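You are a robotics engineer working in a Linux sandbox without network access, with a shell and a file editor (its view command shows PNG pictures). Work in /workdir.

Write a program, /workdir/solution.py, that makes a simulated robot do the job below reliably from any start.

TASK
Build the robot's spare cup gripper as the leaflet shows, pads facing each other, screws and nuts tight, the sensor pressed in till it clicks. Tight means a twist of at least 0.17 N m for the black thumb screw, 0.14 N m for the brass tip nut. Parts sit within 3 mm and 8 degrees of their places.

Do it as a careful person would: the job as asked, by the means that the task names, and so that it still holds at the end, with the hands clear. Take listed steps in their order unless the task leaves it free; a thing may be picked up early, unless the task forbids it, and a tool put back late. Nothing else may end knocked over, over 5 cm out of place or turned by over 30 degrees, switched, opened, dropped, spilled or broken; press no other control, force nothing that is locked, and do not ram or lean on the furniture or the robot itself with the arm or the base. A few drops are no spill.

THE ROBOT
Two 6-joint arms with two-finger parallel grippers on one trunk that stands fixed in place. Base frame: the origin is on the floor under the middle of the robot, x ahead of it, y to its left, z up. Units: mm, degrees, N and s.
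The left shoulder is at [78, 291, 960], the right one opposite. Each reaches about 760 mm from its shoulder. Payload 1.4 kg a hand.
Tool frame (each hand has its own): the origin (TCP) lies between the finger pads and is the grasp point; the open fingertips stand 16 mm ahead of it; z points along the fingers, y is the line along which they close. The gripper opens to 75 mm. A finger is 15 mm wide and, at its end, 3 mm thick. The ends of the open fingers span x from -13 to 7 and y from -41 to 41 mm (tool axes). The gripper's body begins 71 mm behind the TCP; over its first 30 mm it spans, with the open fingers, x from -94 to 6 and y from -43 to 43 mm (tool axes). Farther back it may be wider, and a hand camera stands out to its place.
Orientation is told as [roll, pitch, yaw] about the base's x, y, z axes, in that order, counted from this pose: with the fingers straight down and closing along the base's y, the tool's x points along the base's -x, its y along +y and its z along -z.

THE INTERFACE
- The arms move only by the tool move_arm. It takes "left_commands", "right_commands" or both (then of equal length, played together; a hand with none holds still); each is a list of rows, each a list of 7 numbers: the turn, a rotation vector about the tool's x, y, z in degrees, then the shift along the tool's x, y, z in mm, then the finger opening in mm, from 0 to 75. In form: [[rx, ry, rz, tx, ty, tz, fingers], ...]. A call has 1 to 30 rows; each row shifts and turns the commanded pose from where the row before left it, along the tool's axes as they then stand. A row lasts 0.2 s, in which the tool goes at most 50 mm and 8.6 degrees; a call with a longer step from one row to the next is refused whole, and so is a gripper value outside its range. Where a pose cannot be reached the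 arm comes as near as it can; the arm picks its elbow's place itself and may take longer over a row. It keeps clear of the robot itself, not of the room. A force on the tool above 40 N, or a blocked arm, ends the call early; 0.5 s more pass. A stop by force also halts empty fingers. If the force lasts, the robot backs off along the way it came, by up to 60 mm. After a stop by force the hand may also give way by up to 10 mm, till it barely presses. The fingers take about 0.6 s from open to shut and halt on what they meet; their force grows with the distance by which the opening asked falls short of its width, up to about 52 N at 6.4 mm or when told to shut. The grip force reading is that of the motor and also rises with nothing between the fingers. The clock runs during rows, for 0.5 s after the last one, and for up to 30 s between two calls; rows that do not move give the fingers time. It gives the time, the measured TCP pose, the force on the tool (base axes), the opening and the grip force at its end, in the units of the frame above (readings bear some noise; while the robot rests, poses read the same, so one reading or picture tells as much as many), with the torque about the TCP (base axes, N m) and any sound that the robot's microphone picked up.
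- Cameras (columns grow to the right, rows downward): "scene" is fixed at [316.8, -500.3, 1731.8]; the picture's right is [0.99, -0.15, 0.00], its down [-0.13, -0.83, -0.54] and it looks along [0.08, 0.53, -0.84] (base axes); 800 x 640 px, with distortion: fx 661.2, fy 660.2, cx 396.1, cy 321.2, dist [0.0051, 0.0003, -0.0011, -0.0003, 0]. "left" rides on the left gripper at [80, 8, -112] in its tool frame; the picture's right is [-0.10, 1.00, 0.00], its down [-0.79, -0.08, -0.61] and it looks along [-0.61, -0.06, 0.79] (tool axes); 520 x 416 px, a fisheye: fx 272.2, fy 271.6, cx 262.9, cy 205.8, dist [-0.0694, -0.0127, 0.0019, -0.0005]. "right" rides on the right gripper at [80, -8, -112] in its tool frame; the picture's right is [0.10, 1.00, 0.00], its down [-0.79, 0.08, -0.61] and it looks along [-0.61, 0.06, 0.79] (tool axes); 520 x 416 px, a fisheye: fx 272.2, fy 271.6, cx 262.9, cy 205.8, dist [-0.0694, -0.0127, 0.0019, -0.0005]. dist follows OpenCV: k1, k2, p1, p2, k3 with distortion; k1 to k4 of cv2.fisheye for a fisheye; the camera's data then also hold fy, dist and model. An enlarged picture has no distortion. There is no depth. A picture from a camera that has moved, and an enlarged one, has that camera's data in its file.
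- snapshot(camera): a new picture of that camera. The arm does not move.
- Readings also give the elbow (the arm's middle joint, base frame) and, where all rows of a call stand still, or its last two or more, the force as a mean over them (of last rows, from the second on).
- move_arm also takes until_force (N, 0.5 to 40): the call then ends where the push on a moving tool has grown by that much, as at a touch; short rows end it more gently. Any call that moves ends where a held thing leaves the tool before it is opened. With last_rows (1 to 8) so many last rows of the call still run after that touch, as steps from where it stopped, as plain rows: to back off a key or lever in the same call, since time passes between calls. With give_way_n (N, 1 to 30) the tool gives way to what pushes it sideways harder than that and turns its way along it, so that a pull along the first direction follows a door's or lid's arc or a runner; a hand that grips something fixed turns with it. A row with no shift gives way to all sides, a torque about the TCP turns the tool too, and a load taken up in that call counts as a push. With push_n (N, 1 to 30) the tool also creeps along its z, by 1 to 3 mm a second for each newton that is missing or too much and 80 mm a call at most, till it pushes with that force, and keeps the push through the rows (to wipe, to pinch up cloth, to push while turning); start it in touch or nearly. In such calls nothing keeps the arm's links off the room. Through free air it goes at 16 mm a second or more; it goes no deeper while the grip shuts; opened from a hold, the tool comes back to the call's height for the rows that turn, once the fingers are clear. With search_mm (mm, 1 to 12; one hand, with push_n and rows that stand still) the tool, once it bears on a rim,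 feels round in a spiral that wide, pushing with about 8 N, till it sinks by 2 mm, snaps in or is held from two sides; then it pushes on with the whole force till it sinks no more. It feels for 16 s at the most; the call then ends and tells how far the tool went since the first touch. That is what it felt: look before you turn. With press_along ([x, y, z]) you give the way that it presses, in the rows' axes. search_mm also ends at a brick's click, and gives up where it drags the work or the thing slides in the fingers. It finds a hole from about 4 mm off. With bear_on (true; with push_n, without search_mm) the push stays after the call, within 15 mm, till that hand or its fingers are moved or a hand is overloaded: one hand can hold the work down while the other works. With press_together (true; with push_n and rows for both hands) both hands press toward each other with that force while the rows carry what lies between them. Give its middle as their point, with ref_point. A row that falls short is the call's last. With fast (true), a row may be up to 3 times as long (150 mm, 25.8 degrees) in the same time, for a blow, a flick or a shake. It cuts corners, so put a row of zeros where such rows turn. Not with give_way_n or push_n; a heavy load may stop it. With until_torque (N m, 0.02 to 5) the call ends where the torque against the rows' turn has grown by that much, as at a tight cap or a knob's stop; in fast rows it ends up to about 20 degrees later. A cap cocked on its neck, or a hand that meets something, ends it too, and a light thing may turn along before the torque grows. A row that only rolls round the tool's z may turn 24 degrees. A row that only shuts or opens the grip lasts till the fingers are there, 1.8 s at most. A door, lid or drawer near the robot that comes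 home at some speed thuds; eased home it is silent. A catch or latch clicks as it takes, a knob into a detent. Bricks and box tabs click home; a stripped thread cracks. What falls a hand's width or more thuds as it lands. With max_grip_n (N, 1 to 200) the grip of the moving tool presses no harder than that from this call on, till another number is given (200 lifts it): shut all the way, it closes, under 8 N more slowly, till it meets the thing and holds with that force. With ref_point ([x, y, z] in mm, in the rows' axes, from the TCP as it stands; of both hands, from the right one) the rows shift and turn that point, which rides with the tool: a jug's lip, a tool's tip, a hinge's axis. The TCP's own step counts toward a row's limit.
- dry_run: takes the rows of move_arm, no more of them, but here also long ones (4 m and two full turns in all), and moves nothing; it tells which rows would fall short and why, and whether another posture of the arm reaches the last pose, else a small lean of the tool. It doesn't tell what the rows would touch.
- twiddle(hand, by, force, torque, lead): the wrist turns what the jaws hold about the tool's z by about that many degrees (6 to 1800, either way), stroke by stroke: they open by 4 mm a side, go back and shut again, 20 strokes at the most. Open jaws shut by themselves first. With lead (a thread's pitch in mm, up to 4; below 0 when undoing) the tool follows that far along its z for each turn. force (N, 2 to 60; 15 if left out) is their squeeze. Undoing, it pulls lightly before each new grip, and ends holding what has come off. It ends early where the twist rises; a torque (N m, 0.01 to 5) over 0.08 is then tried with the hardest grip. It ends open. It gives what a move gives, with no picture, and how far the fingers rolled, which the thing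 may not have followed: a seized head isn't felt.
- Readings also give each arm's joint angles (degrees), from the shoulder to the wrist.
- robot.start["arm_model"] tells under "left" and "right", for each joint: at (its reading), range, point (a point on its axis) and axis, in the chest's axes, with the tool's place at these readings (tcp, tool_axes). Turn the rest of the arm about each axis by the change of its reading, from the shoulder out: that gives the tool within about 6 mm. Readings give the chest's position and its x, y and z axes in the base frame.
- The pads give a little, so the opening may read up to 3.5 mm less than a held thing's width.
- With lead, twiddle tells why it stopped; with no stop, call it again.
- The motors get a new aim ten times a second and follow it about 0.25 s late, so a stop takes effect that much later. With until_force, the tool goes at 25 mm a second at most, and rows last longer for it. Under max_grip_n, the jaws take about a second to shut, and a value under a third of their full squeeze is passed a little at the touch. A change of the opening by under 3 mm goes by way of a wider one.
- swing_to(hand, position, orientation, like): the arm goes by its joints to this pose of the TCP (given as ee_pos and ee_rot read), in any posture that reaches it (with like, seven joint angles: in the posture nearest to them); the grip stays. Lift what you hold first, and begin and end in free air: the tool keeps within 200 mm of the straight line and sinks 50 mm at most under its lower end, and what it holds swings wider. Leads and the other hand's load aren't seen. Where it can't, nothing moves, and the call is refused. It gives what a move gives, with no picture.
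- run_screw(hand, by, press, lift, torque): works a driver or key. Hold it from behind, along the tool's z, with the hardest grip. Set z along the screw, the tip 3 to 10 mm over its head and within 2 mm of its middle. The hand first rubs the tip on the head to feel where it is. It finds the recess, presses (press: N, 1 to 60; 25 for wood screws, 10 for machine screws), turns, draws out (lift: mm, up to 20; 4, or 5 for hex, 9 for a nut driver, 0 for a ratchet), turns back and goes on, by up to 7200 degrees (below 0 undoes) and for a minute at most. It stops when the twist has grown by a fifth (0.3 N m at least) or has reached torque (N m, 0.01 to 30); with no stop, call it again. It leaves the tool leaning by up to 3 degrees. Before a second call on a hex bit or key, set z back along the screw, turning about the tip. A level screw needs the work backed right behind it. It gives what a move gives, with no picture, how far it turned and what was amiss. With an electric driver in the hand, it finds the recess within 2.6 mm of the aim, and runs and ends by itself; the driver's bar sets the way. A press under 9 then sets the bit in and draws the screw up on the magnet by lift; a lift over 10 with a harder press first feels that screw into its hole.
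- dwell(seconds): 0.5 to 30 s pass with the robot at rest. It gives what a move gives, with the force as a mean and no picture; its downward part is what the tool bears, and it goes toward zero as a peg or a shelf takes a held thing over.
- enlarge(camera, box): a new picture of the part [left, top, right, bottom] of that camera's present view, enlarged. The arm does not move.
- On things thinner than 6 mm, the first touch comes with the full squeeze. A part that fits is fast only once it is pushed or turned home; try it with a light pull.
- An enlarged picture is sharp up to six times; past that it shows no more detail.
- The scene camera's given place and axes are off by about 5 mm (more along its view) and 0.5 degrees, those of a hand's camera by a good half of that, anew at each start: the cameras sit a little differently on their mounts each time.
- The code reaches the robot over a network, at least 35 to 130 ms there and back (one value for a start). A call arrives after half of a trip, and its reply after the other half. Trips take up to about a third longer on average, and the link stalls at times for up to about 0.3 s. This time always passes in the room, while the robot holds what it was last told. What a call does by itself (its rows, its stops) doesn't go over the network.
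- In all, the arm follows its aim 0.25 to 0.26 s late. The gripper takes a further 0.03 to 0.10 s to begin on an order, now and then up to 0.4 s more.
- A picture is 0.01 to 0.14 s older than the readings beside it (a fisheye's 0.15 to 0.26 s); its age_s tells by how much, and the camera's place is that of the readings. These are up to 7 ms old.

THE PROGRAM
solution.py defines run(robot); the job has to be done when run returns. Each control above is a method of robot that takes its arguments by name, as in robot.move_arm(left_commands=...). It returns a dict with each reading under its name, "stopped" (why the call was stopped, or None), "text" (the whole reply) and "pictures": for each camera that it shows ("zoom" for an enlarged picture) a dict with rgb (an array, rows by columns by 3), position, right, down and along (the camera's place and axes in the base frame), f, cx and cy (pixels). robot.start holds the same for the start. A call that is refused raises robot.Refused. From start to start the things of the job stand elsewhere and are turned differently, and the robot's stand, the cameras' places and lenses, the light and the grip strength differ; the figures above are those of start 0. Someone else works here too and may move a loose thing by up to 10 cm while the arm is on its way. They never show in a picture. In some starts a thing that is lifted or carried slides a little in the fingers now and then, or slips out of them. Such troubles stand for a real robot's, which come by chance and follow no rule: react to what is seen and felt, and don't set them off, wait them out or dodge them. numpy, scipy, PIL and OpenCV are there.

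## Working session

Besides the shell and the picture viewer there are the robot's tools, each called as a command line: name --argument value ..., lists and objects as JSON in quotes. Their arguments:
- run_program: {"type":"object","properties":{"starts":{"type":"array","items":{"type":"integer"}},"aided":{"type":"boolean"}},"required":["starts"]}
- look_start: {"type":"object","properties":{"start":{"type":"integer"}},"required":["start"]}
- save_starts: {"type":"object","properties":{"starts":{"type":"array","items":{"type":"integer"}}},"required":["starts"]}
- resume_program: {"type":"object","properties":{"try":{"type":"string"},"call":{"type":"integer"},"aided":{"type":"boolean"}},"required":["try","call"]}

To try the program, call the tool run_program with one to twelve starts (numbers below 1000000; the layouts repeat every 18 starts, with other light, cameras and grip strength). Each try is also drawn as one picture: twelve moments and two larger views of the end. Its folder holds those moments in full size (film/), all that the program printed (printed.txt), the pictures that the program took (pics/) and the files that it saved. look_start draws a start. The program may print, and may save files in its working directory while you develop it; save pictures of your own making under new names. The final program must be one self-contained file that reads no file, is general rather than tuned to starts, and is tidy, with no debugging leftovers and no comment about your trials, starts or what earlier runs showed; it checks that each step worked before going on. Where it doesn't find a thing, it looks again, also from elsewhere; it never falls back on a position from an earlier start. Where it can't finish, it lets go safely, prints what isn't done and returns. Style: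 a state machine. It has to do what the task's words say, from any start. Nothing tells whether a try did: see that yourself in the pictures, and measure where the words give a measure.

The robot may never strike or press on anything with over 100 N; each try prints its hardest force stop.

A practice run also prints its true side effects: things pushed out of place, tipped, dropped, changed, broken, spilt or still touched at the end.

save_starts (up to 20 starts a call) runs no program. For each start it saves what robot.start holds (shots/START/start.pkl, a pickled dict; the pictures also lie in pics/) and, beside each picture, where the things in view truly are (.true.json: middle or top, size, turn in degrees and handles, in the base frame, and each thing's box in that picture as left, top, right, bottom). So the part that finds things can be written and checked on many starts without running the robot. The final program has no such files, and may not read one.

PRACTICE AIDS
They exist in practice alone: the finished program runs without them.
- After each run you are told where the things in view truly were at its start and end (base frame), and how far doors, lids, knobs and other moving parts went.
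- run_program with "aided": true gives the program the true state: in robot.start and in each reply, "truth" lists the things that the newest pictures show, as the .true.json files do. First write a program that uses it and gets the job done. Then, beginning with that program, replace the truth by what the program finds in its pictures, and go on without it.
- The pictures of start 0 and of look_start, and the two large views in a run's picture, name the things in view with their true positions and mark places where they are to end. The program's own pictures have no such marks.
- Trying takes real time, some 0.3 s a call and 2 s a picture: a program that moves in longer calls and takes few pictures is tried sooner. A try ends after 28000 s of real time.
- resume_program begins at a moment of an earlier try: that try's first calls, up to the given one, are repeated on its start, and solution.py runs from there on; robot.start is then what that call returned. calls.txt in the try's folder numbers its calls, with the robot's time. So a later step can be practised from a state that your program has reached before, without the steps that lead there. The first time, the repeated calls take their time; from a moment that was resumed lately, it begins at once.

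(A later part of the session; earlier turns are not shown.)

```bash
cd /workdir; cat src/m5_vision.py; cat dev/t5.py; cat dev/t4.py; cat dev/off.py
```

```text
from m3_shapes import *


# ----------------------------------------------------------------------------
# Pictures, and fitting shapes to their edges
# ----------------------------------------------------------------------------

class View:
    """An enlarged picture, its camera's pose, and what of the robot stands before it, told in the camera's frame."""

    def __init__(self, picture, camera, screens=()):
        self.rgb = np.asarray(picture["rgb"])
        self.f = picture["f"]
        self.centre = np.array([picture["cx"], picture["cy"]]) - 0.5
        self.size = np.array(self.rgb.shape[1::-1])
        self.camera, self.screens = camera, screens
        self.tone = cv2.GaussianBlur(self.rgb.astype(np.float32), (0, 0), 0.7)
        self.cache = {}

    def project(self, points):
        local = apply(inv(self.camera), points)
        return local[..., :2] / np.maximum(local[..., 2:], 1.0) * self.f + self.centre

    def rays(self, pixels):
        slopes = (np.asarray(pixels, float) - self.centre) / self.f
        return np.concatenate([slopes, np.ones_like(slopes[..., :1])], -1) @ self.camera[:3, :3].T

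    def at_height(self, pixels, z):
        rays = self.rays(pixels)
        return self.camera[:3, 3] + rays * (z - self.camera[2, 3]) / np.minimum(rays[..., 2:], -1e-3)

    def inside(self, pixels, border=3):
        return ((pixels > border) & (pixels < self.size - 1 - border)).all(-1)

    def shows(self, points, blockers=()):
        seen, eye = self.inside(self.project(points)), self.camera[:3, 3]
        for shape, frame, grow in [(s, self.camera @ place, g) for s, place, g in self.screens] + list(blockers):
            seen[seen] = ~hidden(points[seen], eye, shape, frame, grow)
        return seen

    def mm_per_pixel(self, point):
        return max(apply(inv(self.camera), point)[2], 30.0) / self.f


def sample(image, pixels):
    spots = np.ascontiguousarray(pixels, np.float32).reshape(len(pixels), -1, 2)
    values = cv2.remap(image, spots, None, cv2.INTER_LINEAR, borderMode=cv2.BORDER_REPLICATE)
    return values.reshape(pixels.shape[:-1] + image.shape[2:])


class Outline:
    """The edge points of a rigid group of shapes that one view shows."""

    def __init__(self, view, group, frame, blockers=(), spacing=7.0):
        self.view = view
        eye = view.camera[:3, 3]
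        placed = [(shape, frame @ place, 0.6) for shape, place in group]
        points, directions, numbers = [], [], []
        for index, (shape, place) in enumerate(group):
            world = frame @ place
            mm = view.mm_per_pixel(apply(world, shape.ball()[0]))
            local, along, edge = shape.edge_points(apply(inv(world), eye), spacing * mm)
            spots = apply(world, local)
            seen = view.shows(spots, placed[:index] + placed[index + 1:] + list(blockers))
            points.append(apply(place, local[seen]))
            directions.append(along[seen] @ place[:3, :3].T)
            numbers.append(edge[seen] + 1000 * index)
        self.points, self.directions, self.numbers = np.vstack(points), np.vstack(directions), np.concatenate(numbers)

    def pixels(self, frame):
        return self.view.project(apply(frame, self.points))

    def scan(self, frame, reach):
        """Measure the edge strength along each point's normal, up to reach pixels either way."""
        self.origins = self.pixels(frame)
        tangents = unit(self.view.project(apply(frame, self.points + 0.1 * self.directions)) - self.origins)
        self.normals = tangents[:, ::-1] * [1, -1]
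        self.reach = int(np.ceil(reach))
        offsets = np.arange(-self.reach - 1, self.reach + 2, dtype=np.float32)
        line = self.origins[:, None] + offsets[:, None] * self.normals[:, None]
        before, middle, after = (sample(self.view.tone, line + side * tangents[:, None]) for side in (-1.5, 0, 1.5))
        profile = (before + middle + after) / 3
        self.strength = norm(profile[:, 2:] - profile[:, :-2]) / 2 * self.view.inside(line[:, 1:-1], 1)
        along = norm(after - before)[:, 1:-1] / 3
        faint = 0.03 * (profile[:, 1:-1].mean(2) + 40)
        self.quality = self.strength ** 2 / (self.strength ** 2 + 6 * along ** 2 + faint ** 2)

    def peaks(self, count=4):
        """The offsets and qualities of the best few edges on each normal."""
        left, here, right = self.strength[:, :-2], self.strength[:, 1:-1], self.strength[:, 2:]
        nearby = cv2.dilate(self.strength.astype(np.float32), np.ones((1, 9), np.uint8))[:, 1:-1]
        quality = self.quality[:, 1:-1] * ((here > left) & (here >= right)) * np.minimum(1, 1.5 * here / (nearby + 1e-6))
        fraction = np.clip(0.5 * (right - left) / np.maximum(2 * here - left - right, 1e-6), -0.5, 0.5)
        best = np.argsort(-quality, axis=1)[:, :count]
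        return best + 1 - self.reach + np.take_along_axis(fraction, best, 1), np.take_along_axis(quality, best, 1)

    def moved(self, frame):
        return ((self.pixels(frame) - self.origins) * self.normals).sum(1)

    def jacobian(self, frame):
        """How many pixels each point moves along its normal for a step of the frame."""
        to_camera = inv(self.view.camera) @ frame
        local = apply(to_camera, self.points)
        depth = local[:, 2:]
        pull = np.c_[self.normals, -(self.normals * local[:, :2]).sum(1, keepdims=True) / depth] * self.view.f / depth
        pull = pull @ to_camera[:3, :3]
        return np.c_[pull, np.radians(np.cross(self.points, pull))]


class Fit:
    def __init__(self, frame, score=0.0, count=0, information=None):
        self.frame, self.score, self.count = frame, score, count
        self.information = np.zeros((6, 6)) if information is None else information

    def evidence(self):
        """How strongly the edges speak for this pose, beyond what chance would give."""
        return (self.score - 0.3) * np.sqrt(self.count)


def fit(views, group, frame, slack, blockers=(), reaches=(10, 4), anchor=None, spacing=7.0):
    """Refine the pose of a group of shapes. slack tells how far each of its six steps may stray from anchor."""
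    anchor = frame if anchor is None else anchor
    stiffness = np.diag(1 / np.square(slack)) if np.ndim(slack) == 1 else slack
    for reach in reaches:
        outlines = [Outline(view, group, frame, blockers, spacing) for view in views]
        outlines = [outline for outline in outlines if len(outline.points) > 3]
        if sum(len(outline.points) for outline in outlines) < 10:
            return Fit(frame)
        for outline in outlines:
            outline.scan(frame, reach + 2)
        offsets, quality = (np.vstack(part) for part in zip(*(outline.peaks() for outline in outlines)))
        jacobian = np.vstack([outline.jacobian(frame) for outline in outlines])
        for width in np.geomspace(max(reach / 2, 1.0), max(reach / 8, 0.7), 7):
            misses = offsets - np.concatenate([outline.moved(frame) for outline in outlines])[:, None]
            votes = quality * np.exp(-0.5 * (misses / width) ** 2)
            support = votes.sum(1)
            weights = support / (support + 0.3) / (2 * width) ** 2
            miss = (votes * misses).sum(1) / (support + 1e-9)
            information = jacobian.T @ (jacobian * weights[:, None])
            pull = jacobian.T @ (weights * miss) - stiffness @ step_of(inv(anchor) @ frame)
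            frame = frame @ step(np.linalg.solve(information + stiffness, pull))
    leeway = max(1.2, 0.35 / views[0].mm_per_pixel(frame[:3, 3]))
    score = (quality * np.exp(-0.5 * (misses / leeway) ** 2)).max(1).mean()
    return Fit(frame, float(score), len(miss), information)


def sweep(views, group, frame, steps, blockers=(), blur=2.0, spacing=9.0):
    """How well the edges match after each of many small steps of the frame."""
    total, count = np.zeros(len(steps)), 0
    for view in views:
        outline = Outline(view, group, frame, blockers, spacing)
        if len(outline.points) < 4:
            continue
        pixels = outline.pixels(frame)
        tangents = view.project(apply(frame, outline.points + 0.1 * outline.directions)) - pixels
        bins = np.round(np.arctan2(tangents[:, 1], tangents[:, 0]) / np.pi * 8).astype(int) % 8
        flow = np.stack([(outline.pixels(frame @ step(0.1 * axis)) - pixels) * 10 for axis in np.eye(6)])
        maps, scale = edge_maps(view, blur)
        spots = ((pixels + np.tensordot(steps, flow, 1) + 0.5) / scale + 1).astype(np.int32)
        columns = np.clip(spots[..., 0], 0, maps.shape[2] - 1)
        rows = np.clip(spots[..., 1], 0, maps.shape[1] - 1)
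        total += maps[bins, rows, columns].sum(1)
        count += len(pixels)
    return total / max(count, 12)


def edge_maps(view, blur):
    """For eight directions, how clearly an edge of that direction passes within blur pixels."""
    if "edges" not in view.cache:
        dx, dy = (cv2.Sobel(np.log(view.tone + 40), cv2.CV_32F, *order, scale=0.125) for order in ((1, 0), (0, 1)))
        xx, xy, yy = (cv2.GaussianBlur(cv2.transform(a * b, np.ones((1, 3))), (0, 0), 0.8)
                      for a, b in ((dx, dx), (dx, dy), (dy, dy)))
        view.cache["edges"] = []
        for angle in np.arange(8) * np.pi / 8:
            sine, cosine = float(np.sin(angle)), float(np.cos(angle))
            across = sine * sine * xx - 2 * sine * cosine * xy + cosine * cosine * yy
            view.cache["edges"].append(across / (across + 5 * (xx + yy - across) + 0.04 ** 2))
    blur = int(round(blur))
    scale = max(1, blur // 2)
    if blur not in view.cache:
        kernel = np.ones((blur // 2 * 2 + 1,) * 2, np.uint8)
        maps = [cv2.resize(cv2.dilate(edges, kernel), None, fx=1 / scale, fy=1 / scale, interpolation=cv2.INTER_AREA)
                for edges in view.cache["edges"]]
        view.cache[blur] = np.stack([np.pad(cv2.GaussianBlur(m, (0, 0), 0.4 * blur / scale), 1) for m in maps])
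    return view.cache[blur], scale


def search(views, group, frames, reach, slack, blockers=(), level=True, keep=2):
    """Fit a group that lies within reach of one of the frames: on their level, or else across the first view."""
    mm = views[0].mm_per_pixel(frames[0][:3, 3])
    blur = int(np.clip(reach / mm / 18, 2, 6)) * 2
    offsets = span(reach, 0.8 * blur * mm)
    shifts = grid(offsets, offsets, (0,)) @ (np.eye(3) if level else views[0].camera[:3, :3].T)
    guesses = []
    for frame in frames:
        steps = np.c_[shifts @ frame[:3, :3], 0 * shifts]
        scores = sweep(views[:1], group, frame, steps, blockers, blur)
        for _ in range(keep):
            best = scores.argmax()
            guesses.append((scores[best], shifted(frame, shifts[best])))
            scores[norm(shifts - shifts[best]) < 2.5 * blur * mm] = -1
    guesses.sort(key=lambda guess: -guess[0])
    fits = [fit(views, group, frame, slack, blockers, (2.2 * blur, 1.1 * blur, 3)) for _, frame in guesses[:keep]]
    return max(fits, key=lambda found: found.score)


def search_along(views, group, frame, steps, slack, blockers=()):
    """Fit a group that lies near the frame, after one of these steps."""
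    scores, fits = sweep(views, group, frame, steps, blockers), []
    floor = 0.9 * scores.max()
    while len(fits) < 2 and scores.max() >= floor:
        best = steps[scores.argmax()]
        fits.append(fit(views, group, frame @ step(best), slack, blockers, (6, 3), frame))
        scores[norm(steps - best) < 1.2] = -1
    return max(fits, key=lambda found: found.score)


def search_in_depth(views, group, frame, doubt, stiffness, blockers=()):
    """Fit a group whose distance from the first view's camera is in doubt by about so much; its size tells."""
    sight = unit(apply(frame, group[0][0].ball()[0]) - views[0].camera[:3, 3])
    along = np.r_[sight @ frame[:3, :3], 0, 0, 0]
    stiffness = stiffness + 100 * np.outer(along, along)

    def fit_at(depth):
        return fit(views, group, shifted(frame, sight * depth), stiffness, blockers, (8, 4, 3), spacing=5.0)

    depths = span(2.5 * doubt, 1.7)
    odds = np.exp([60 * fit_at(depth).score - 0.5 * (depth / doubt) ** 2 for depth in depths])
    return fit_at(odds @ depths / odds.sum())


def slack_about(frame, pivot, slack):
    """The stiffness of a frame that may stray by slack along and about the axes of pivot."""
    carried = carry_step(inv(pivot) @ frame)
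    return carried.T @ np.diag(1 / np.square(slack)) @ carried


def plan_view(view, frame, xs, ys):
    """The picture laid onto the xy plane of a frame: rows follow xs, columns ys."""
    points = apply(frame, np.stack(np.meshgrid(xs, ys, [0.0], indexing="ij"), -1)[:, :, 0])
    pixels = view.project(points)
    return sample(view.tone, pixels), view.inside(pixels)
from off import *
import time
for run in sorted(glob.glob('/workdir/runs/03[89]_*')):
    a=run.split('/')[-1].replace('_start','s')
    if a.endswith('179'): continue
    F=fits(run); seen=set(); k=0; out=[]
    for r in F:
        v=r['views'][0]
        if 'identify' not in r['who'] or v['cam']!='scene' or v['n'] in seen or v['f']<2200: continue
        seen.add(v['n']); job,nm,R=load(a,max(v['n'],130)); c=job.cell
        V=revive(r,R)['views'][0]
        for x,y in m.DOWEL_HOLES+[(100,-32)]:
            fr=c.fixtures['board'][1]@m.flat(x,y,6)
            if not V.shows(m.apply(fr,[(0,0,12),(0,0,28),(9,9,28),(-9,-9,12)])).all() or k>4: continue
            there=any(m.gap(p.frame,fr)[0]<9 and m.tilt_of(p.frame)<20 for p in c.loose(m.DOWEL)); k+=1
            f=c.fit_resting(m.DOWEL,[fr],V,2.0,*c.loose(m.DOWEL)); g=c.fit_resting(m.DOWEL,[m.shifted(fr,(9,9,10))],V,35.0,*c.loose(m.DOWEL))
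            out.append('%s %.2f/%d (%.2f/%d d%.0f)'%('T' if there else 'f',f.score,f.count,g.score,g.count,m.gap(g.frame,fr)[0]))
    print(a,*out,sep=' | ')
from off import *
from t1 import noplan
import time
if not sys.argv[2:]: pass
print({k.name:[(round(m.tilt_of(r)),round(t)) for r,t in k.rests] for k in m.KINDS})
for s in sys.argv[1:]:
    a='039s'+s; n=noplan(a)[0]; job,nm,R=load(a,n); c=job.cell; seats=job.open_steps()[0]; K=seats[0].kind
    if not c.loose(K):
        r=max([r for r in fits(rundir(a)) if r['name']==K.name and 'identify' in r['who'] and n<r['views'][0]['n']<=noplan(a)[1]],key=lambda r:r['score']); c.parts.append(m.Part(K,r['frame'],r['score']))
    t=time.time(); mv=m.plan(c,seats); p=c.loose(K)[0]
    print(s,K.name,m.apply(m.inv(c.housing),p.centre()).round(),round(m.tilt_of(p.frame)),mv and (mv.arm.side,round(mv.cost,1),bool(mv.seat),[round(180-m.tilt_of(f@mv.hold.tool)) for f in (mv.start,mv.end)]),'pick',m.Planner(c,[p],seats).easiest_pick(),'%.1fs'%(time.time()-t))
    if not mv:
        P=m.Planner(c,[p],seats); E=np.vstack(P.edges[:2]); print('edges',len(E)); out=[]
        for _,node,al,cost,_ in E[::max(1,len(E)//400)]:
            h=P.holds[int(node)//2]; tool=P.places[0]@K.alike[int(al)]@h.tool
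            rs=[min(c.room([(m.jaws_shape(h.width+12),m.shifted(tool,m.UP*r))],8,p,floor=False),c.room([(m.wrist_shape(),m.shifted(tool,m.UP*r))],13,p)-5) for r in (0,12,30,55)]
            out.append((round(min(rs[:2]),1),np.round(rs,1).tolist(),round(180-m.tilt_of(tool)),round(cost,1),h.fits))
        print(*sorted(out)[-5:],sep='\n')
"""Load a checkpoint offline; replay recorded pictures."""
from util import *
import glob,json,harness
from sf import picmap,rundir,fits
M=harness.mods(); m=M[0]
class Rep:
    class Refused(Exception): pass
    def __init__(s,run): s.pm=picmap(run); s.n=0
    def pic(s,n):
        f=s.pm[n]; j=json.load(open(f[:-4]+'.json')); j['rgb']=cv2.imread(f)[...,::-1].copy(); return j
    def enlarge(s,camera,box):
        s.n=min(k for k in s.pm if k>s.n); return dict(text='',stopped=None,pictures=dict(zoom=s.pic(s.n)))
def load(a,n):
    run=rundir(a); R=Rep(run); fixed={'robot':R}
    for k in m.KINDS+[m.BOARD]: fixed['k'+k.name]=k; fixed['s'+k.name]=k.shape
    for s in (m.HOUSING,m.CRADLE,m.LEAFLET): fixed['s'+s.name]=s
    class U(pickle.Unpickler):
        def persistent_load(s,k): return fixed[k]
    fs=sorted(glob.glob(run+'/ck_*.pkl'),key=lambda f:int(f.split('ck_')[1].split('_')[0]))
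    f=[f for f in fs if int(f.split('ck_')[1].split('_')[0])<=n][-1]
    job,nm,R.n=U(open(f,'rb')).load(); harness.upgrade(job,m); return job,nm,R
SH={k.name:k.shape for k in m.KINDS+[m.BOARD]}; SH.update({s.name:s for s in (m.HOUSING,m.CRADLE,m.LEAFLET,m.platform_shape(),m.wrist_shape())})
def refit_data(a,n,name=None):
    """The recorded fits that use picture n: views, group, start frame, slack, blockers, result."""
    run=rundir(a); R=Rep(run); out=[]
    for r in fits(run):
        if any(v['n']==n for v in r['views']) and name in (None,r['name']): out.append(revive(r,R))
    return out
def revive(r,R):
    V=[]
    for v in r['views']:
        sc=[]
        for nm,p,g,b in v['screens']:
            if b is None: s=SH[nm]
            else: s=m.Shape(nm); s.blocks=b
            sc.append((s,p,g))
        V.append(m.View(R.pic(v['n']),v['camera'],sc)); V[-1].n=v['n']
    return dict(r,views=V,group=[(SH[s],p) for s,p in r['group']],blockers=[(SH[s],p,g) for s,p,g in r['blockers']])
def over(v,group,frame,blockers=(),im=None,col=(0,255,0),sp=6,z=1):
    im=cv2.resize(v.rgb[...,::-1],None,fx=z,fy=z,interpolation=cv2.INTER_CUBIC) if im is None else im
    for p in m.Outline(v,group,frame,blockers,sp).pixels(frame): cv2.circle(im,tuple(int(((c+.5)*z-.5)*16) for c in p),14,col,-1,cv2.LINE_AA,4)
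    return im
def up(im): return np.ascontiguousarray(im[::-1,::-1]) if im.shape[0]==im.shape[1] else im
```

```bash
cd /workdir; grep -n "while " src/*.py; ls runs/038_start150 | grep -v ck_ ; head -c 1500 runs/038_start150/calls.txt; df -h /workdir | tail -1; du -sh runs; sed -n 1,140p src/m4_parts.py
```

```text
src/m5_vision.py:211:    while len(fits) < 2 and scores.max() >= floor:
src/m7_cell.py:78:            while self.lacking(kind) < 0:
src/m7_cell.py:332:        while len(chosen) < 7 and novelty.max() > 0:
src/m7_cell.py:339:        while chosen:
src/ma_skills.py:193:        while self.misses < 12:
src/ma_skills.py:231:        while not self.lower():
src/mb_job.py:21:        while state:
/dev/vda        252G   13G   69G  16% /
11G	runs
from m3_shapes import *


# ----------------------------------------------------------------------------
# The kit. A part's origin lies at its foot, on the axis that it goes in along; x points to the housing's middle.
# ----------------------------------------------------------------------------

TABLE = 740.0
HOUSING_HEIGHT = 70.0


def housing_shape():
    shape, outer, pocket = Shape("housing"), rect(-114, 114, -28, 28, 8), rect(-78, 78, -19.5, 19.5)
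    for outline, z in ((outer, 0), (outer, -37), (pocket, 0), (pocket, -9.75)):
        shape.rim(outline, z)
    shape.pierced(outer, pocket, -9.75, 0)
    shape.block(outer, -37, -9.75)
    for side in (1, -1):
        shape.rim(circle(3.4, 102 * side), 0)
        shape.rim(circle(3.2, 86 * side, -17 * side), 0)
    shape.block(square(6), -9.75, -2.4)
    shape.rim(square(6), -2.4)
    shape.rim(square(4), -0.9)
    shape.block(circle(28, count=12), -61, -37)
    shape.block(circle(40, count=16), -61, -53)
    shape.box(rect(-89.3, 89.3, -59.2, 59.2), -70, -61)
    for x, y in grid((-78, 78), (-48, 48)):
        shape.rim(circle(4.3, x, y), -59.5)
    return shape


def pinion_shape():
    shape, bore = Shape("pinion"), square(6.5)
    angles = np.radians(np.arange(16)[:, None] * 22.5 + [-8.9, -3, 3, 8.9]).ravel()
    teeth = np.c_[np.cos(angles), np.sin(angles)] * np.tile([8.62, 10.2, 10.2, 8.62], 16)[:, None]
    shape.rim(teeth, 9)
    shape.rim(bore, 9)
    shape.rim(bore, 0)
    shape.pierced(circle(8.6, count=16), bore, 0, 9)
    return shape


def rack_shape():
    shape = Shape("jaw rack")
    shape.box(rect(-11, 82, 9.9, 18.9), 0.3, 9.7)
    shape.box(rect(-10.9, 10.5, -9.3, 9.9), 0.3, 9.7)
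    for side, z0, z1, z2 in ((16, 9.7, 16.8, 18.2), (11.9, 18.2, 79.5, 81)):
        shape.box(square(side), z0, z1)
        shape.block(square(side), z1, z2, square(side - 2))
        shape.rim(square(side - 2), z2)
    shape.barrel(2.6, 81, 91)
    shape.cone(2.6, 91, 1.7, 93)
    return shape


def dowel_shape():
    shape = Shape("dowel")
    shape.barrel(3, 2, 24)
    shape.cone(3, 24, 2, 26)
    shape.cone(3, 2, 2, 0)
    return shape


def cover_shape():
    shape, outer = Shape("cover"), rect(-114, 114, -28, 28, 8)
    shape.rim(outer, 0.2)
    shape.rim(outer, 6)
    shape.rim(circle(5), 6)
    for side in (1, -1):
        window = side * rect(42, 74, -8.4, 8.4)
        shape.rim(window, 6)
        shape.rim(window, 0.2)
        shape.rim(circle(3.4, 102 * side), 6)
        shape.rim(circle(3.25, 86 * side, -17 * side), 6)
        shape.pierced(side * np.maximum(outer, (0, -28)), window, 0, 6)
    return shape


def screw_shape():
    shape = Shape("thumb screw")
    for radius, z0, z1 in ((2.65, 0.6, 14), (5.95, 14, 25), (11.95, 25, 35)):
        shape.barrel(radius, z0, z1)
        shape.rim(circle(radius), z0)
    shape.rim(circle(11.95), 35)
    shape.block(circle(11.9, count=20), 35, 36, circle(10.85, count=20))
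    return shape


def sensor_shape():
    shape = Shape("sensor")
    for radius, z0, z1 in ((4.6, 0, 5), (11, 5, 16.8)):
        shape.barrel(radius, z0, z1)
        shape.rim(circle(radius), z0)
    shape.cone(11, 16.8, 9.55, 19)
    shape.rim(circle(11), 16.8)
    shape.rim(circle(6.55), 19)
    return shape


def finger_shape():
    shape, outer, bore = Shape("finger"), rect(-9.9, 17, -11.85, 11.85), square(12.7)
    half = np.array([(-9.9, 11.85), (17, 11.85), (17, 4.55), (14.5, 4.55), (14.5, 8), (9.95, 8)])
    shape.rim(np.vstack([half, half[::-1] * (1, -1)]), 56)
    shape.rim(bore, 56)
    shape.rim(bore, 0)
    shape.rim(outer, 0)
    shape.uprights(outer, 0, 56)
    shape.line((17, 4.55, 56), (17, 4.55, 11.2), (17, -4.55, 11.2), (17, -4.55, 56))
    shape.pierced(rect(-9.9, 9.95, -11.85, 11.85), bore, 0, 56)
    shape.block(rect(9, 17, -11.85, 11.85), 0, 11.2)
    for side in (1, -1):
        shape.block(rect(9, 17, 8 * side, 11.85 * side), 0, 56)
        shape.block(rect(14.5, 17, 4.55 * side, 11.85 * side), 0, 56)
    return shape


def pad_shape():
    shape, face = Shape("pad"), np.array([(0, 15.9), (7.35, 15.9), (3.9, 0), (7.35, -15.9), (0, -15.9)])
    shape.rim(face, 0)
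    shape.rim(face, 45)
    shape.uprights(face, 0, 45)
    for side in (1, -1):
        shape.block(np.vstack([face[:3], [(0, -0.2), (3.9, -0.2)]]) * (1, side), 0, 45)
    shape.box(rect(-7.35, -3.8, -7.57, 7.57), 0.8, 44.2)
    shape.box(rect(-4, 0.1, -4.05, 4.05), 0.8, 44.2)
    return shape


def plate_shape():
    shape, outer, bore = Shape("tip plate"), rect(-10, 20, -12, 12, 3), square(13)
    for outline, z in itertools.product((outer, bore), (0, 9)):
        shape.rim(outline, z)
    for x, y in grid((-7, 17), (-9, 9)):
        shape.barrels.append((np.array([x, y]), 3, 0, 9))
    shape.pierced(outer, bore, 0, 9)
    return shape


def nut_shape():
    shape = Shape("tip nut")ls: cannot access 'runs/038_start150': No such file or directory
head: cannot open 'runs/038_start150/calls.txt' for reading: No such file or directory
```

```bash
cd /workdir; sed -n 140,330p src/m4_parts.py
```

```text
    shape = Shape("tip nut")
    shape.barrel(8.3, 0, 4)
    shape.barrels.append((np.zeros(2), 11.35, 4, 13))
    shape.block(circle(11, count=20), 4, 13)
    shape.block(circle(11, count=20), 13, 14, circle(10.1, count=20))
    for radius, z in ((3.9, 0), (8.3, 0), (11, 4), (11.1, 13), (10.15, 14), (3.9, 14)):
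        shape.rim(circle(radius), z)
    return shape


@functools.lru_cache(None)
def jaws_shape(opening):
    """The robot's own fingers, in the tool's frame."""
    jaw, tip = Shape("jaw"), [(5.7, 0, 15.8), (5.7, 2.85, 15.8), (-5.35, 2.85, 16), (-5.35, 0, 16)]
    waist = [(6, 0, 3.1), (6, 7.75, -12.35), (-24.4, 7.75, -12.35), (-16.9, 0, 3.1)]
    root = [(6, 3.2, -50), (6, 23.4, -50), (-52, 23.4, -50), (-57.5, 2.95, -42)]
    jaw.line(root[3], waist[3], tip[3], tip[0], tip[1], waist[1], root[1])
    jaw.hull(tip + waist)
    jaw.hull(waist + root)
    jaw.hull(root + list(grid((6, -80), (3, 25), (-54,))))
    jaw.hull(grid((6, -94), (2, 25), (-54, -72)))
    shape = Shape("jaws")
    shape.add(jaw, flat(y=opening / 2))
    shape.add(jaw, np.diag([1.0, -1, 1, 1]) @ flat(y=opening / 2))
    shape.hull(grid((6, -94), (-45, 45), (-68, -100)))
    return shape


@functools.lru_cache(None)
def wrist_shape():
    """What rides behind the fingers: the motors, and the camera on its stalk."""
    shape = Shape("wrist")
    shape.block(circle(31, -44, count=8), -140, -100)
    shape.block(circle(48, -44, count=8), -205, -135)
    shape.block(rect(-20, 85, -14, 14), -134, -116)
    shape.hull([(x, y, z) for x, z in ((90, -102), (68, -119), (85, -142), (108, -124)) for y in (-23, 23)])
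    return shape


def board_shape():
    shape, outer = Shape("board"), rect(-125, 125, -60, 60, 3)
    shape.block(outer, 0, 16)
    shape.rim(outer, 0)
    for outline in [outer] + BOARD_HOLES:
        shape.rim(outline, 16)
    return shape


def cradle_shape():
    shape = Shape("cradle")
    shape.block(rect(-100, 100, -8, 8), -12, -0.5)
    for x in (-30, 30):
        shape.block(rect(x - 5, x + 5, -34, 34), -12, -0.5)
    return shape


def leaflet_shape():
    shape = Shape("leaflet")
    face = [(-211, 0, 2), (211, 0, 2), (211, -151.5, 264), (-211, -151.5, 264)]
    shape.line(*face, face[0])
    shape.hull(face + [(x, y - 5, z - 2) for x, y, z in face])
    shape.block(rect(-211, 211, -190, -5), 0, 2)
    return shape


class Kind:
    """One sort of part.

    colour: its hue against the table's, how far that may stray, and its darkest and lightest tone.
    turns: how many turns about its axis look alike (0: it is round). flips: it looks alike upside down.
    grips: for each, the point that the pads close on, their heading, the width, and how far behind
    the fingertips that point may lie. rough_grips will only do for fetching it: it turns as the jaws close.
    """

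    def __init__(self, shape, count, weight_centre, colour, grips, rough_grips=(), turns=1, flips=False):
        self.name, self.shape, self.count, self.colour = shape.name, shape, count, colour
        self.grips, self.rough_grips = grips, list(rough_grips)
        self.weight_centre = np.array(weight_centre, float)
        self.height = shape.corners()[:, 2].max()
        self.round = turns == 0
        self.turns = turns
        self.alike = [flat(yaw=yaw) for yaw in np.arange(0, 360, 360 / (turns or 72))]
        if flips:
            self.alike += [turned @ flat(z=self.height) @ spin(x=180) for turned in self.alike]
        self.alike = np.array(self.alike)

    def rests(self):
        """The poses in which it can lie on a level face, centred over the origin, each with its angle of tipping."""
        corners, rests = self.shape.corners(), []
        for down in np.vstack([-UP, UP, np.unique(ConvexHull(corners).equations[:, :3].round(3), axis=0)]):
            down = unit((norm(down[:2]), 0, down[2]) if self.round or self.turns > 2 else down)
            axis = np.cross(down, -UP)
            frame = spin(*unit(axis if norm(axis) > 1e-6 else (0, 1, 0)) * np.degrees(np.arccos(-down[2])))
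            points, weight = apply(frame, corners), apply(frame, self.weight_centre)
            floor = points[:, 2].min()
            foot = cv2.convexHull(points[points[:, 2] < floor + 0.9, :2].astype(np.float32))
            tipping = np.degrees(np.arctan2(cv2.pointPolygonTest(foot, tuple(weight[:2]), True), weight[2] - floor))
            if not rests or tipping > (4 if self.round else 10) and all((self.alike[:, :3, :3] @ rest[2, :3] @ down).min() > -0.99 for rest, _ in rests):
                rests.append((self.grounded(frame), tipping))
        return rests

    def grounded(self, frame):
        """This pose, shifted till the part is centred over the origin and touches its level."""
        return shifted(frame, -np.r_[apply(frame, self.shape.ball()[0])[:2], apply(frame, self.shape.corners())[:, 2].min()])

    def yaws(self, rest, pitch):
        """The turns of a resting part about the vertical that differ from one another."""
        if abs(rest[2, 2]) < 0.99:
            return np.arange(0, 360, pitch)
        return np.arange(0, 360 / self.turns if self.turns else 1, pitch)

    def nearest(self, frame, other):
        """Of the poses that look like frame, the one that is turned least from the other."""
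        choices = frame @ self.alike
        best = choices[np.argmax(np.einsum("nij,ij->n", choices[:, :3, :3], other[:3, :3]))]
        return best @ flat(yaw=yaw_of(inv(best) @ other)) if self.round else best


DOWEL_HOLES = [(100, 30), (50, 30)]
BOARD_HOLES = ([circle(3.5, *spot) for spot in DOWEL_HOLES + [(100, -32), (40, -32)]] + [circle(5.5, -20, -32)]
               + [rect(x - 8.2, x + 8.2, y - 16.5, y + 16.5) for x, y in ((-35, 30), (-95, 5))])
BRASS, ORANGE, BLUE, WOOD = (92, 25, -9, 9), (55, 25, -9, 9), (222, 20, -9, 9), (105, 35, 0.3, 9)
STEEL, WHITE, GREY, BLACK = (217, 45, -9, 9), (217, 45, -0.1, 9), (217, 45, -0.8, 1), (265, 95, -9, 0.35)

HOUSING, CRADLE, LEAFLET = housing_shape(), cradle_shape(), leaflet_shape()
BOARD = Kind(board_shape(), 1, (0, 0, 8), WOOD, [])
PINION = Kind(pinion_shape(), 1, (0, 0, 4.5), BRASS,
              [((0, 0, 5.5), heading, 20, (3.5, 2, 0.5)) for heading in (0, 22.5, 45, 67.5)], turns=4, flips=True)
RACK = Kind(rack_shape(), 2, (12.5, 5, 23.5), STEEL,
            [((0, 0, z), heading, 12, (9, 3)) for z in (68, 45) for heading in (0, 90)],
            [((0, 0, z), heading, 16, (9,)) for z in (68, 45) for heading in (25, 65, 115, 155)])
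DOWEL = Kind(dowel_shape(), 2, (0, 0, 13), STEEL, [((0, 0, 21), 0, 6, (6, 4, 2, 0.7, -0.3))], turns=0, flips=True)
COVER = Kind(cover_shape(), 1, (0, 0, 3), BLUE, [((x, 0, 3.5), 0, 56, (6, 3, 1.5, -0.2)) for x in (0, 12, 24)], turns=2)
SCREW = Kind(screw_shape(), 2, (0, 0, 26), BLACK, [((0, 0, 30.5), 0, 24, (3, 1.5, 0))], turns=0)
SENSOR = Kind(sensor_shape(), 1, (0, 0, 11.5), BLACK, [((0, 0, 13), 0, 22, (3.5, 2))], turns=0)
FINGER = Kind(finger_shape(), 2, (3, 0, 27), WHITE,
              [((3.5, 0, z), heading, width, (9, 5)) for z in (44, 28, 12) for heading, width in ((0, 24), (90, 27))],
              [((3.5, 0, z), heading, 33, (9, 2)) for z in (48, 28) for heading in (22, 68, 112, 158)])
PAD = Kind(pad_shape(), 2, (0.5, 0, 22.5), ORANGE, [((3.7, 0, 34), 0, 32, (9, 4, 0))],
           [((0, 0, 38), heading, 15 + abs(heading - 90) // 4, (9, 2)) for heading in (55, 72, 90, 108, 125)], flips=True)
PLATE = Kind(plate_shape(), 2, (6.5, 0, 4.5), GREY,
             [((5, 0, 4.5), heading, width, (2.5, 1, -0.5)) for heading, width in ((0, 24), (90, 30))],
             [((5, 0, 4.5), heading, 35, (2, 0.5)) for heading in (22, 68, 112, 158)], flips=True)
NUT = Kind(nut_shape(), 2, (0, 0, 7.5), BRASS, [((0, 0, 9), 0, 22, (6, 4, 2))], turns=0)
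KINDS = [PINION, RACK, DOWEL, COVER, SCREW, SENSOR, FINGER, PAD, PLATE, NUT]
THREADED = [SCREW, NUT]


class Seat:
    """Where one part goes: its place on the housing, or on the part in another seat.

    Heights over that place: the part comes in sideways above top, has to pass a close fit at each of the entries,
    and is let go at rest. A screw or nut rests on its thread, and the cover slides down its dowels by itself.
    """

    def __init__(self, kind, place, entries, base=None, top=0.0, rest=0.0):
        self.kind, self.place, self.entries, self.base = kind, place, entries, base
        self.top, self.rest = max(top, entries[0]), rest
        self.part, self.fastened = None, False

    def root(self):
        return self.base.root() if self.base else self

    def home(self, housing):
        """Where the part belongs, with the racks in their places."""
        return (self.base.home(housing) if self.base else housing) @ self.place

    def frame(self, housing):
        return (self.base.part.frame if self.base else housing) @ self.place


def leaflet_steps():
    """The seats, step by step as the leaflet lists them; within a step the order is free."""
    ends = flat(), flat(yaw=180)
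    racks = [Seat(RACK, end @ flat(-58, -0.1, -10), [10]) for end in ends]
    fingers = [Seat(FINGER, flat(z=18.2), [63], rack, top=75) for rack in racks]
    return [[Seat(PINION, flat(z=-9.8), [9])],
            racks,
            [Seat(DOWEL, end @ flat(-86, 17, -10), [10]) for end in ends],
            [Seat(COVER, flat(), [71, 16], top=83, rest=6)],
            [Seat(SCREW, end @ flat(-102, 0, -8), [14], rest=6.2) for end in ends],
            [Seat(SENSOR, flat(z=1), [5])],
            fingers,
            [Seat(PAD, flat(17.3, 0, 10.2), [46], finger) for finger in fingers],
            [Seat(PLATE, flat(z=74.2), [7], rack, top=19) for rack in racks],
            [Seat(NUT, flat(z=83.2), [10], rack, rest=7.3) for rack in racks]]
```

```bash
cd /workdir; ls -d runs/03[89]*; d=$(ls -d runs/038* | head -1); ls $d | grep -v ck_ ; head -c 800 $d/calls.txt; cat $d/printed.txt | head -20; cat dev/summ.py; python dev/summ.py 039
```

```text
runs/038_start144
runs/038_start145
runs/038_start146
runs/038_start147
runs/038_start149
runs/038_start151
runs/038_start153
runs/038_start154
runs/038_start156
runs/038_start158
runs/038_start159
runs/038_start160
runs/039_start162
runs/039_start163
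runs/039_start166
runs/039_start167
runs/039_start168
runs/039_start169
runs/039_start170
runs/039_start172
runs/039_start173
runs/039_start175
runs/039_start176
runs/039_start179
calls.txt
film
film.png
fits.pkl
log.txt
pics
printed.txt
q.txt
solution.py
1 3.4 s move_arm
2 6.1 s move_arm
3 6.2 s enlarge
4 7.8 s enlarge
5 9.7 s move_arm
6 11.4 s move_arm
7 11.6 s enlarge
8 12.3 s enlarge
9 12.7 s enlarge
10 13.2 s enlarge
11 13.7 s enlarge
12 14.1 s enlarge
13 14.4 s enlarge
14 14.7 s enlarge
15 14.9 s enlarge
16 15.3 s enlarge
17 15.7 s enlarge
18 17.0 s enlarge
19 18.5 s enlarge
20 19.1 s enlarge
21 19.5 s enlarge
22 20.3 s enlarge
23 21.5 s enlarge
24 22.3 s enlarge
25 22.6 s enlarge
26 23.7 s enlarge
27 24.2 s enlarge
28 24.5 s enlarge
29 24.7 s enlarge
30 25.0 s enlarge
31 25.3 s enlarge
32 26.5 s enlarge
33 28.1 s enlarge
34 29.2 s enlarge
35 30.4 s enlarge
36 31.6 s enlarge
37 32.1 s enlarge
38 32.7 s enlarge
39 33.0 s enlarge
40 34.1 s enlarge
41 34.8 s enlarge
42 54.3 s move_arm
43 54.5 s enlarge
44 57.6 s move_arm
45 57.7 s enlargseated 17 real 2041 cpu 189
"""summ.py 032 [starts]: one compact story per run."""
import sys,glob,re
for d in sorted(glob.glob('/workdir/runs/%s_*'%sys.argv[1])):
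    if sys.argv[2:] and d.split('start')[1] not in sys.argv[2:]: continue
    out=[]; dips=0; winds=0; last=''; cen=0
    for l in open(d+'/log.txt'):
        w=l.split()
        if 'Error' in l: out.append('ERROR '+l.strip()[:90])
        if len(w)<3 or not w[0].isdigit(): continue
        last=w[0]+'@'+w[1]
        if w[2] in('PLAN','SETBACK','SEATED','STROKES','PRINT'):
            if dips: out.append('+%d'%dips)
            if winds: out.append('w%d'%winds)
            if cen>3: out.append('c%d'%cen)
            dips=winds=cen=0
        if w[2]=='PLAN':
            mm=re.match(r'.*PLAN (.*) (left|right) cost (\S+) lean \[(.*), (.*)\] (\w+)',l)
            out.append('| %s %s%s %s%s'%(w[0],{'seat':'','relay':'*','rough':'**'}.get(mm[6],mm[6]+' '),mm[1].split()[-1],mm[2][0],mm[4]+('' if abs(int(mm[4])-int(mm[5]))<3 else '/'+mm[5])))
        if w[2]=='DIP': dips=int(w[3])
        if w[2]=='WIND': winds+=1
        if w[2]=='centre': cen+=1
        if w[2]=='STATE' and w[3]=='retake': out.append('RETAKE@'+w[0])
        if w[2]=='SETBACK': out.append('!!%s %s!!'%(w[0],re.sub(r'stopped in row.*?\):','',' '.join(w[3:]).replace('the ',''))[:60]))
        if w[2]=='NOTE': out.append('(%s)'%(' '.join(w[3:]).replace('rack astray ','')[:70]))
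        if w[2]=='PRINT' and w[3]!='Setback:': out.append(' '.join(w[3:])[:40].upper())
        if w[2]=='SEATED':
            mm=re.match(r'.*SEATED .*? ([\d.]+) \[(.*)\]',l); v=[float(x) for x in mm[2].split()]
            if w[4] in('screw','nut'): v[2]-=6.8
            if float(mm[1])<0.42 or max(map(abs,v[:3]))>1.8: out.append('?%s%s'%(mm[1],[round(x,1) for x in v[:3]]))
        if 'heard' in l and 'snap' not in l: out.append('<%s %s>'%(w[0],l.split('heard')[1].split()[1]))
        if re.search('force on the|blocked|out of reach',l) and w[2]!='SETBACK' and w[2]!='PRINT': out.append('<%s %s>'%(w[0],re.search('force on the|blocked|out of reach',l)[0].split()[0]))
    print('==',d.split('start')[1],'L%d'%(int(d.split('start')[1])%18),last,' '.join(out))
== 162 L0 1275@1907.6 | 39 pinion l20 | 92 rack l25 +1 | 136 rack l35 +1 | 184 dowel l10 | 220 dowel l0 | 249 cover l20 | 291 screw l25 w24 | 399 screw l25 (DROP screw [ 78 -108 39]) !!410 left arm was stopped on its way: held thing left tool!! | 417 screw l25 w24 | 543 sensor l35 | 577 *finger r25 (DROP finger [-199 -11 -4]) !!589 right arm was stopped on its way: held thing left tool!! | 595 finger r50 | 635 *finger r40/-50 (DROP finger [-293 -43 -13]) !!647 right arm was stopped on its way: held thing left tool!! | 653 *finger r40/-50 | 674 finger l30 | 707 *pad r20 (DROP pad [-386 -45 33]) !!722 right arm was stopped on its way: held thing left tool!! | 731 *pad r30 | 755 pad l27 | 792 *pad r-35/55 <807 thud,> (DROP pad [ 88 121 92]) !!808 right arm was stopped on its way: held thing left tool!! | 843 pad l-40/50 <871 force> <875 force> +3 c8 | 924 plate l20 | 958 plate l20 <968 thud> (DROP plate [-14 108 118]) !!969 left arm was stopped on its way: held thing left tool!! | 975 plate l-10 | 1010 nut r35 w17 | 1118 *nut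 r25 (DROP nut [-33 120 -45]) !!1132 right arm was stopped on its way: held thing left tool!! | 1141 nut l-10 w17 (1.7) (0.3) (0.0) THE GRIPPER IS BUILT.
== 163 L1 500@686.3 | 39 pinion l10 (DROP pinion [0 0 5]) !!77 pinion slipped out of jaws!! | 84 rack l0 (DROP rack [ -1 118 39]) !!97 left arm was stopped on its way: held thing left tool!! | 103 rack l0 +3 c4 | 189 rack l20 +1 | 229 dowel l0 (DROP dowel [-166 134 21]) !!240 left arm was stopped on its way: held thing left tool!! | 248 dowel l0 !!289 no arm can bring dowel to its seat!! !!340 no arm can bring dowel to its seat!! !!350 no arm can bring dowel to its seat!! !!366 no arm can bring dowel to its seat!! !!382 no arm can bring dowel to its seat!! !!416 no arm can bring dowel to its seat!! !!423 no arm can bring dowel to its seat!! !!454 no arm can bring dowel to its seat!! !!461 no arm can bring dowel to its seat!! !!467 no arm can bring dowel to its seat!! NOT DONE: DOWEL NOT IN PLACE, COVER NOT 
== 166 L4 648@946.0 | 42 pinion l30 | 87 rack l25 | 123 *rack l35 | 147 rack l10 | 180 dowel l10 | 212 dowel l10 | 246 cover l20 | 287 screw l10 w21 | 390 screw r45 w27 | 531 *sensor r25 | 551 sensor l25 (DROP sensor [ 1 1 19]) !!565 left arm was stopped on its way: held thing left tool!! ?0.3[0.7, -0.3, -1.9] !!573 sensor is not in its seat!! !!582 no arm can bring sensor to its seat!! !!590 no arm can bring sensor to its seat!! !!599 no arm can bring sensor to its seat!! !!608 no arm can bring sensor to its seat!! !!616 no arm can bring sensor to its seat!! !!624 no arm can bring sensor to its seat!! !!632 no arm can bring sensor to its seat!! !!640 no arm can bring sensor to its seat!! NOT DONE: SENSOR NOT IN PLACE, FINGER NO
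== 167 L5 475@557.7 | 114 pinion l10 (DROP pinion [0 1 4]) !!132 pinion slipped out of jaws!! | 139 rack l20 (DROP rack [58 -1 6]) +11 !!326 jaw rack does not go in!! | 337 rack l25 +3 | 397 *rack l20 | 418 rack l20 <429 thud,> (DROP rack [-56 2 12]) !!430 left arm was stopped on its way: held thing left tool!! ?0.21[-3.9, 0.5, -0.3] !!438 jaw rack is not in its seat!! !!443 no arm can bring jaw rack to its seat!! !!447 no arm can bring jaw rack to its seat!! !!451 no arm can bring jaw rack to its seat!! !!455 no arm can bring jaw rack to its seat!! !!459 no arm can bring jaw rack to its seat!! !!463 no arm can bring jaw rack to its seat!! !!467 no arm can bring jaw rack to its seat!! !!471 no arm can bring jaw rack to its seat!! NOT DONE: JAW RACK NOT IN PLACE, DOWEL N
== 168 L6 1055@1361.8 | 115 pinion l10 (DROP pinion [-17 26 37]) !!128 left arm was stopped on its way: held thing left tool!! | 186 pinion r-35/55 +11 !!355 pinion does not go in!! | 367 pinion r-35/55 +7 ?0.51[0.2, 0.1, 7.1] RETAKE@547 !!556 pinion does not go home!! | 556 pinion l21 !!560 pinion is not where it was seen!! | 560 *pinion l45 | 577 pinion l10 | 609 rack l10 (DROP rack [58 0 5]) !!628 jaw rack slipped out of jaws!! ?0.26[4.5, -0.4, 9.9] !!636 jaw rack is not in its seat!! | 664 rack l20 +2 | 714 rack l25 | 754 dowel l0 | 787 dowel r30 (DROP dowel [-151 45 32]) !!798 right arm was stopped on its way: held thing left tool!! !!881 no dowel is in sight!! !!901 no arm can bring dowel to its seat!! !!921 no arm can bring dowel to its seat!! !!940 no arm can bring dowel to its seat!! !!959 no arm can bring dowel to its seat!! !!978 no arm can bring dowel to its seat!! !!998 no arm can bring dowel to its seat!! !!1017 no arm can bring dowel to its seat!! !!1036 no arm can bring dowel to its seat!!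 NOT DONE: DOWEL NOT IN PLACE, COVER NOT 
== 169 L7 633@944.0 | 36 pinion l25 <66 thud> (DROP pinion [265 -31 62]) !!67 left arm was stopped on its way: held thing left tool!! | 78 pinion l25 | 107 rack l20 (DROP rack [58 0 15]) !!121 jaw rack slipped out of jaws!! | 129 rack r30 (DROP rack [137 45 82]) !!160 right arm was stopped on its way: held thing left tool!! !!209 no arm can bring jaw rack to its seat!! | 253 rack l40 !!256 jaw rack is not where it was seen!! !!304 no arm can bring jaw rack to its seat!! | 349 rack l35 !!351 jaw rack is not where it was seen!! !!398 no arm can bring jaw rack to its seat!! | 443 rack l35 !!446 jaw rack is not where it was seen!! !!492 no arm can bring jaw rack to its seat!! | 537 rack l35 !!540 jaw rack is not where it was seen!! !!587 no arm can bring jaw rack to its seat!! NOT DONE: JAW RACK NOT IN PLACE, DOWEL N
== 170 L8 652@847.4 | 83 pinion l10 | 113 rack l-1 +3 | 175 rack l35 | 217 dowel l1 | 250 dowel l10 !!266 dowel has swung in jaws!! <275 force> | 280 dowel l0 !!300 dowel has swung in jaws!! | 313 dowel l-9 ?0.32[-0.3, -0.3, 5.7] RETAKE@349 !!358 dowel does not go home!! | 358 dowel l30 !!374 jaws did not close on dowel!! | 374 dowel l29 !!377 dowel is not where it was seen!! !!400 no arm can bring dowel to its seat!! !!422 no arm can bring dowel to its seat!! !!499 no arm can bring dowel to its seat!! !!552 no arm can bring dowel to its seat!! !!576 no arm can bring dowel to its seat!! NOT DONE: DOWEL NOT IN PLACE, COVER NOT 
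== 172 L10 2213@2800.0 | 40 **plate r20 (DROP plate [ 57 -85 37]) !!73 right arm was stopped on its way: held thing left tool!! | 81 pinion r35 | 112 rack r25 | 141 *rack l40 | 185 rack r30 | 215 dowel r0 | 253 dowel r-20 | 285 cover r20 +2 | 365 screw r0 <381 thud> (DROP screw [-15 78 117]) !!382 right arm was stopped on its way: held thing left tool!! | 391 screw r20 +6 w22 | 587 *screw l40/-40 (DROP screw [265 36 50]) !!604 left arm was stopped on its way: held thing left tool!! | 614 screw r21/-50 ?0.65[0.0, -0.1, -4.3] w25 | 741 sensor r30 <752 thud> (DROP sensor [-1 3 52]) !!753 right arm was stopped on its way: held thing left tool!! ?0.13[4.9, 2.0, 5.0] !!761 sensor is not in its seat!! | 769 sensor r20 !!772 sensor lies otherwise than was thought!! | 772 *sensor l50/-40 <790 force> | 796 sensor l-35/55 | 835 finger r20 | 869 finger r25 c8 | 926 **pad r35 <941 thud> (DROP pad [ 59 123 -40]) !!942 right arm was stopped on its way: held thing left tool!! | 953 **pad r35 | 970 pad r-10 +11 !!1111 pad does not go in!! | 1123 pad r20 c7 | 1172 pad l-20/70 <1183 thud> (DROP pad [176 62 139]) !!1184 left arm was stopped on its way: held thing left tool!! | 1194 pad l-20/70 +9 c8 ?0.82[2.7, -0.1, -0.3] | 1356 plate r10 (DROP plate [-58 122 39]) !!1367 right arm was stopped on its way: held thing left tool!! | 1375 plate r10 | 1408 **plate r35 | 1433 plate r10 <1449 thud> (DROP plate [ 49 67 121]) !!1450 right arm was stopped on its way: held thing left tool!! | 1458 plate r-10 c5 | 1504 nut r20 <1516 thud> (DROP nut [-125 -11 105]) !!1517 right arm was stopped on its way: held thing left tool!! | 1572 nut r25 w19 !!1679 no arm can bring tip nut to its seat!! !!1731 no arm can bring tip nut to its seat!! !!1786 no arm can bring tip nut to its seat!! !!1839 no arm can bring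 tip nut to its seat!! !!1894 no arm can bring tip nut to its seat!! !!1947 no arm can bring tip nut to its seat!! !!1999 no arm can bring tip nut to its seat!! !!2052 no arm can bring tip nut to its seat!! !!2105 no arm can bring tip nut to its seat!! !!2159 no arm can bring tip nut to its seat!! NOT DONE: TIP NUT NOT IN PLACE
== 173 L11 929@1418.3 | 80 pinion l30 !!111 pinion slipped out of jaws!! | 128 pinion l30 | 159 rack l25 !!168 jaw rack slipped out of jaws!! | 174 rack l25 +1 | 212 rack l35 +1 | 262 dowel r0 | 296 dowel l40 | 331 cover l30 | 382 screw r20 <392 thud> (DROP screw [-117 9 30]) !!393 right arm was stopped on its way: held thing left tool!! | 399 screw r-10 !!402 thumb screw is not where it was seen!! !!465 no arm can bring thumb screw to its seat!! !!516 no arm can bring thumb screw to its seat!! !!580 no arm can bring thumb screw to its seat!! !!630 no arm can bring thumb screw to its seat!! !!696 no arm can bring thumb screw to its seat!! !!745 no arm can bring thumb screw to its seat!! !!811 no arm can bring thumb screw to its seat!! !!862 no arm can bring thumb screw to its seat!! NOT DONE: THUMB SCREW NOT IN PLACE, THUM
== 175 L13 281@338.6 | 43 pinion l10 | 94 rack l11 | 126 rack l20 | 160 dowel l0 (DROP dowel [-213 111 47]) !!176 left arm was stopped on its way: held thing left tool!! | 183 dowel r30 !!236 no arm can bring dowel to its seat!! !!241 no arm can bring dowel to its seat!! !!246 no arm can bring dowel to its seat!! !!250 no arm can bring dowel to its seat!! !!254 no arm can bring dowel to its seat!! !!258 no arm can bring dowel to its seat!! !!263 no arm can bring dowel to its seat!! !!268 no arm can bring dowel to its seat!! !!273 no arm can bring dowel to its seat!! !!277 no arm can bring dowel to its seat!! NOT DONE: DOWEL NOT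 IN PLACE, COVER NOT 
== 176 L14 664@728.1 | 46 pinion l0 (DROP pinion [ 0 -1 6]) !!80 pinion slipped out of jaws!! ?0.2[0.2, 1.8, 9.0] !!87 pinion is not in its seat!! !!157 no pinion is in sight!! !!211 no arm can bring pinion to its seat!! !!283 no pinion is in sight!! | 337 pinion l25 !!339 pinion is not where it was seen!! !!411 no pinion is in sight!! !!464 no arm can bring pinion to its seat!! !!535 no pinion is in sight!! | 588 pinion l0 !!590 pinion is not where it was seen!! NOT DONE: PINION NOT IN PLACE, JAW RACK 
== 179 L17 412@517.7 | 78 *finger l35 (DROP finger [-57 118 -58]) <98 force> | 102 pinion l25 (DROP pinion [0 0 1]) !!117 pinion slipped out of jaws!! | 124 rack l19 +4 | 186 rack l25 +2 | 235 dowel l-10 (DROP dowel [-145 45 83]) !!249 left arm was stopped on its way: held thing left tool!! !!297 no arm can bring dowel to its seat!! !!356 no arm can bring dowel to its seat!!
```

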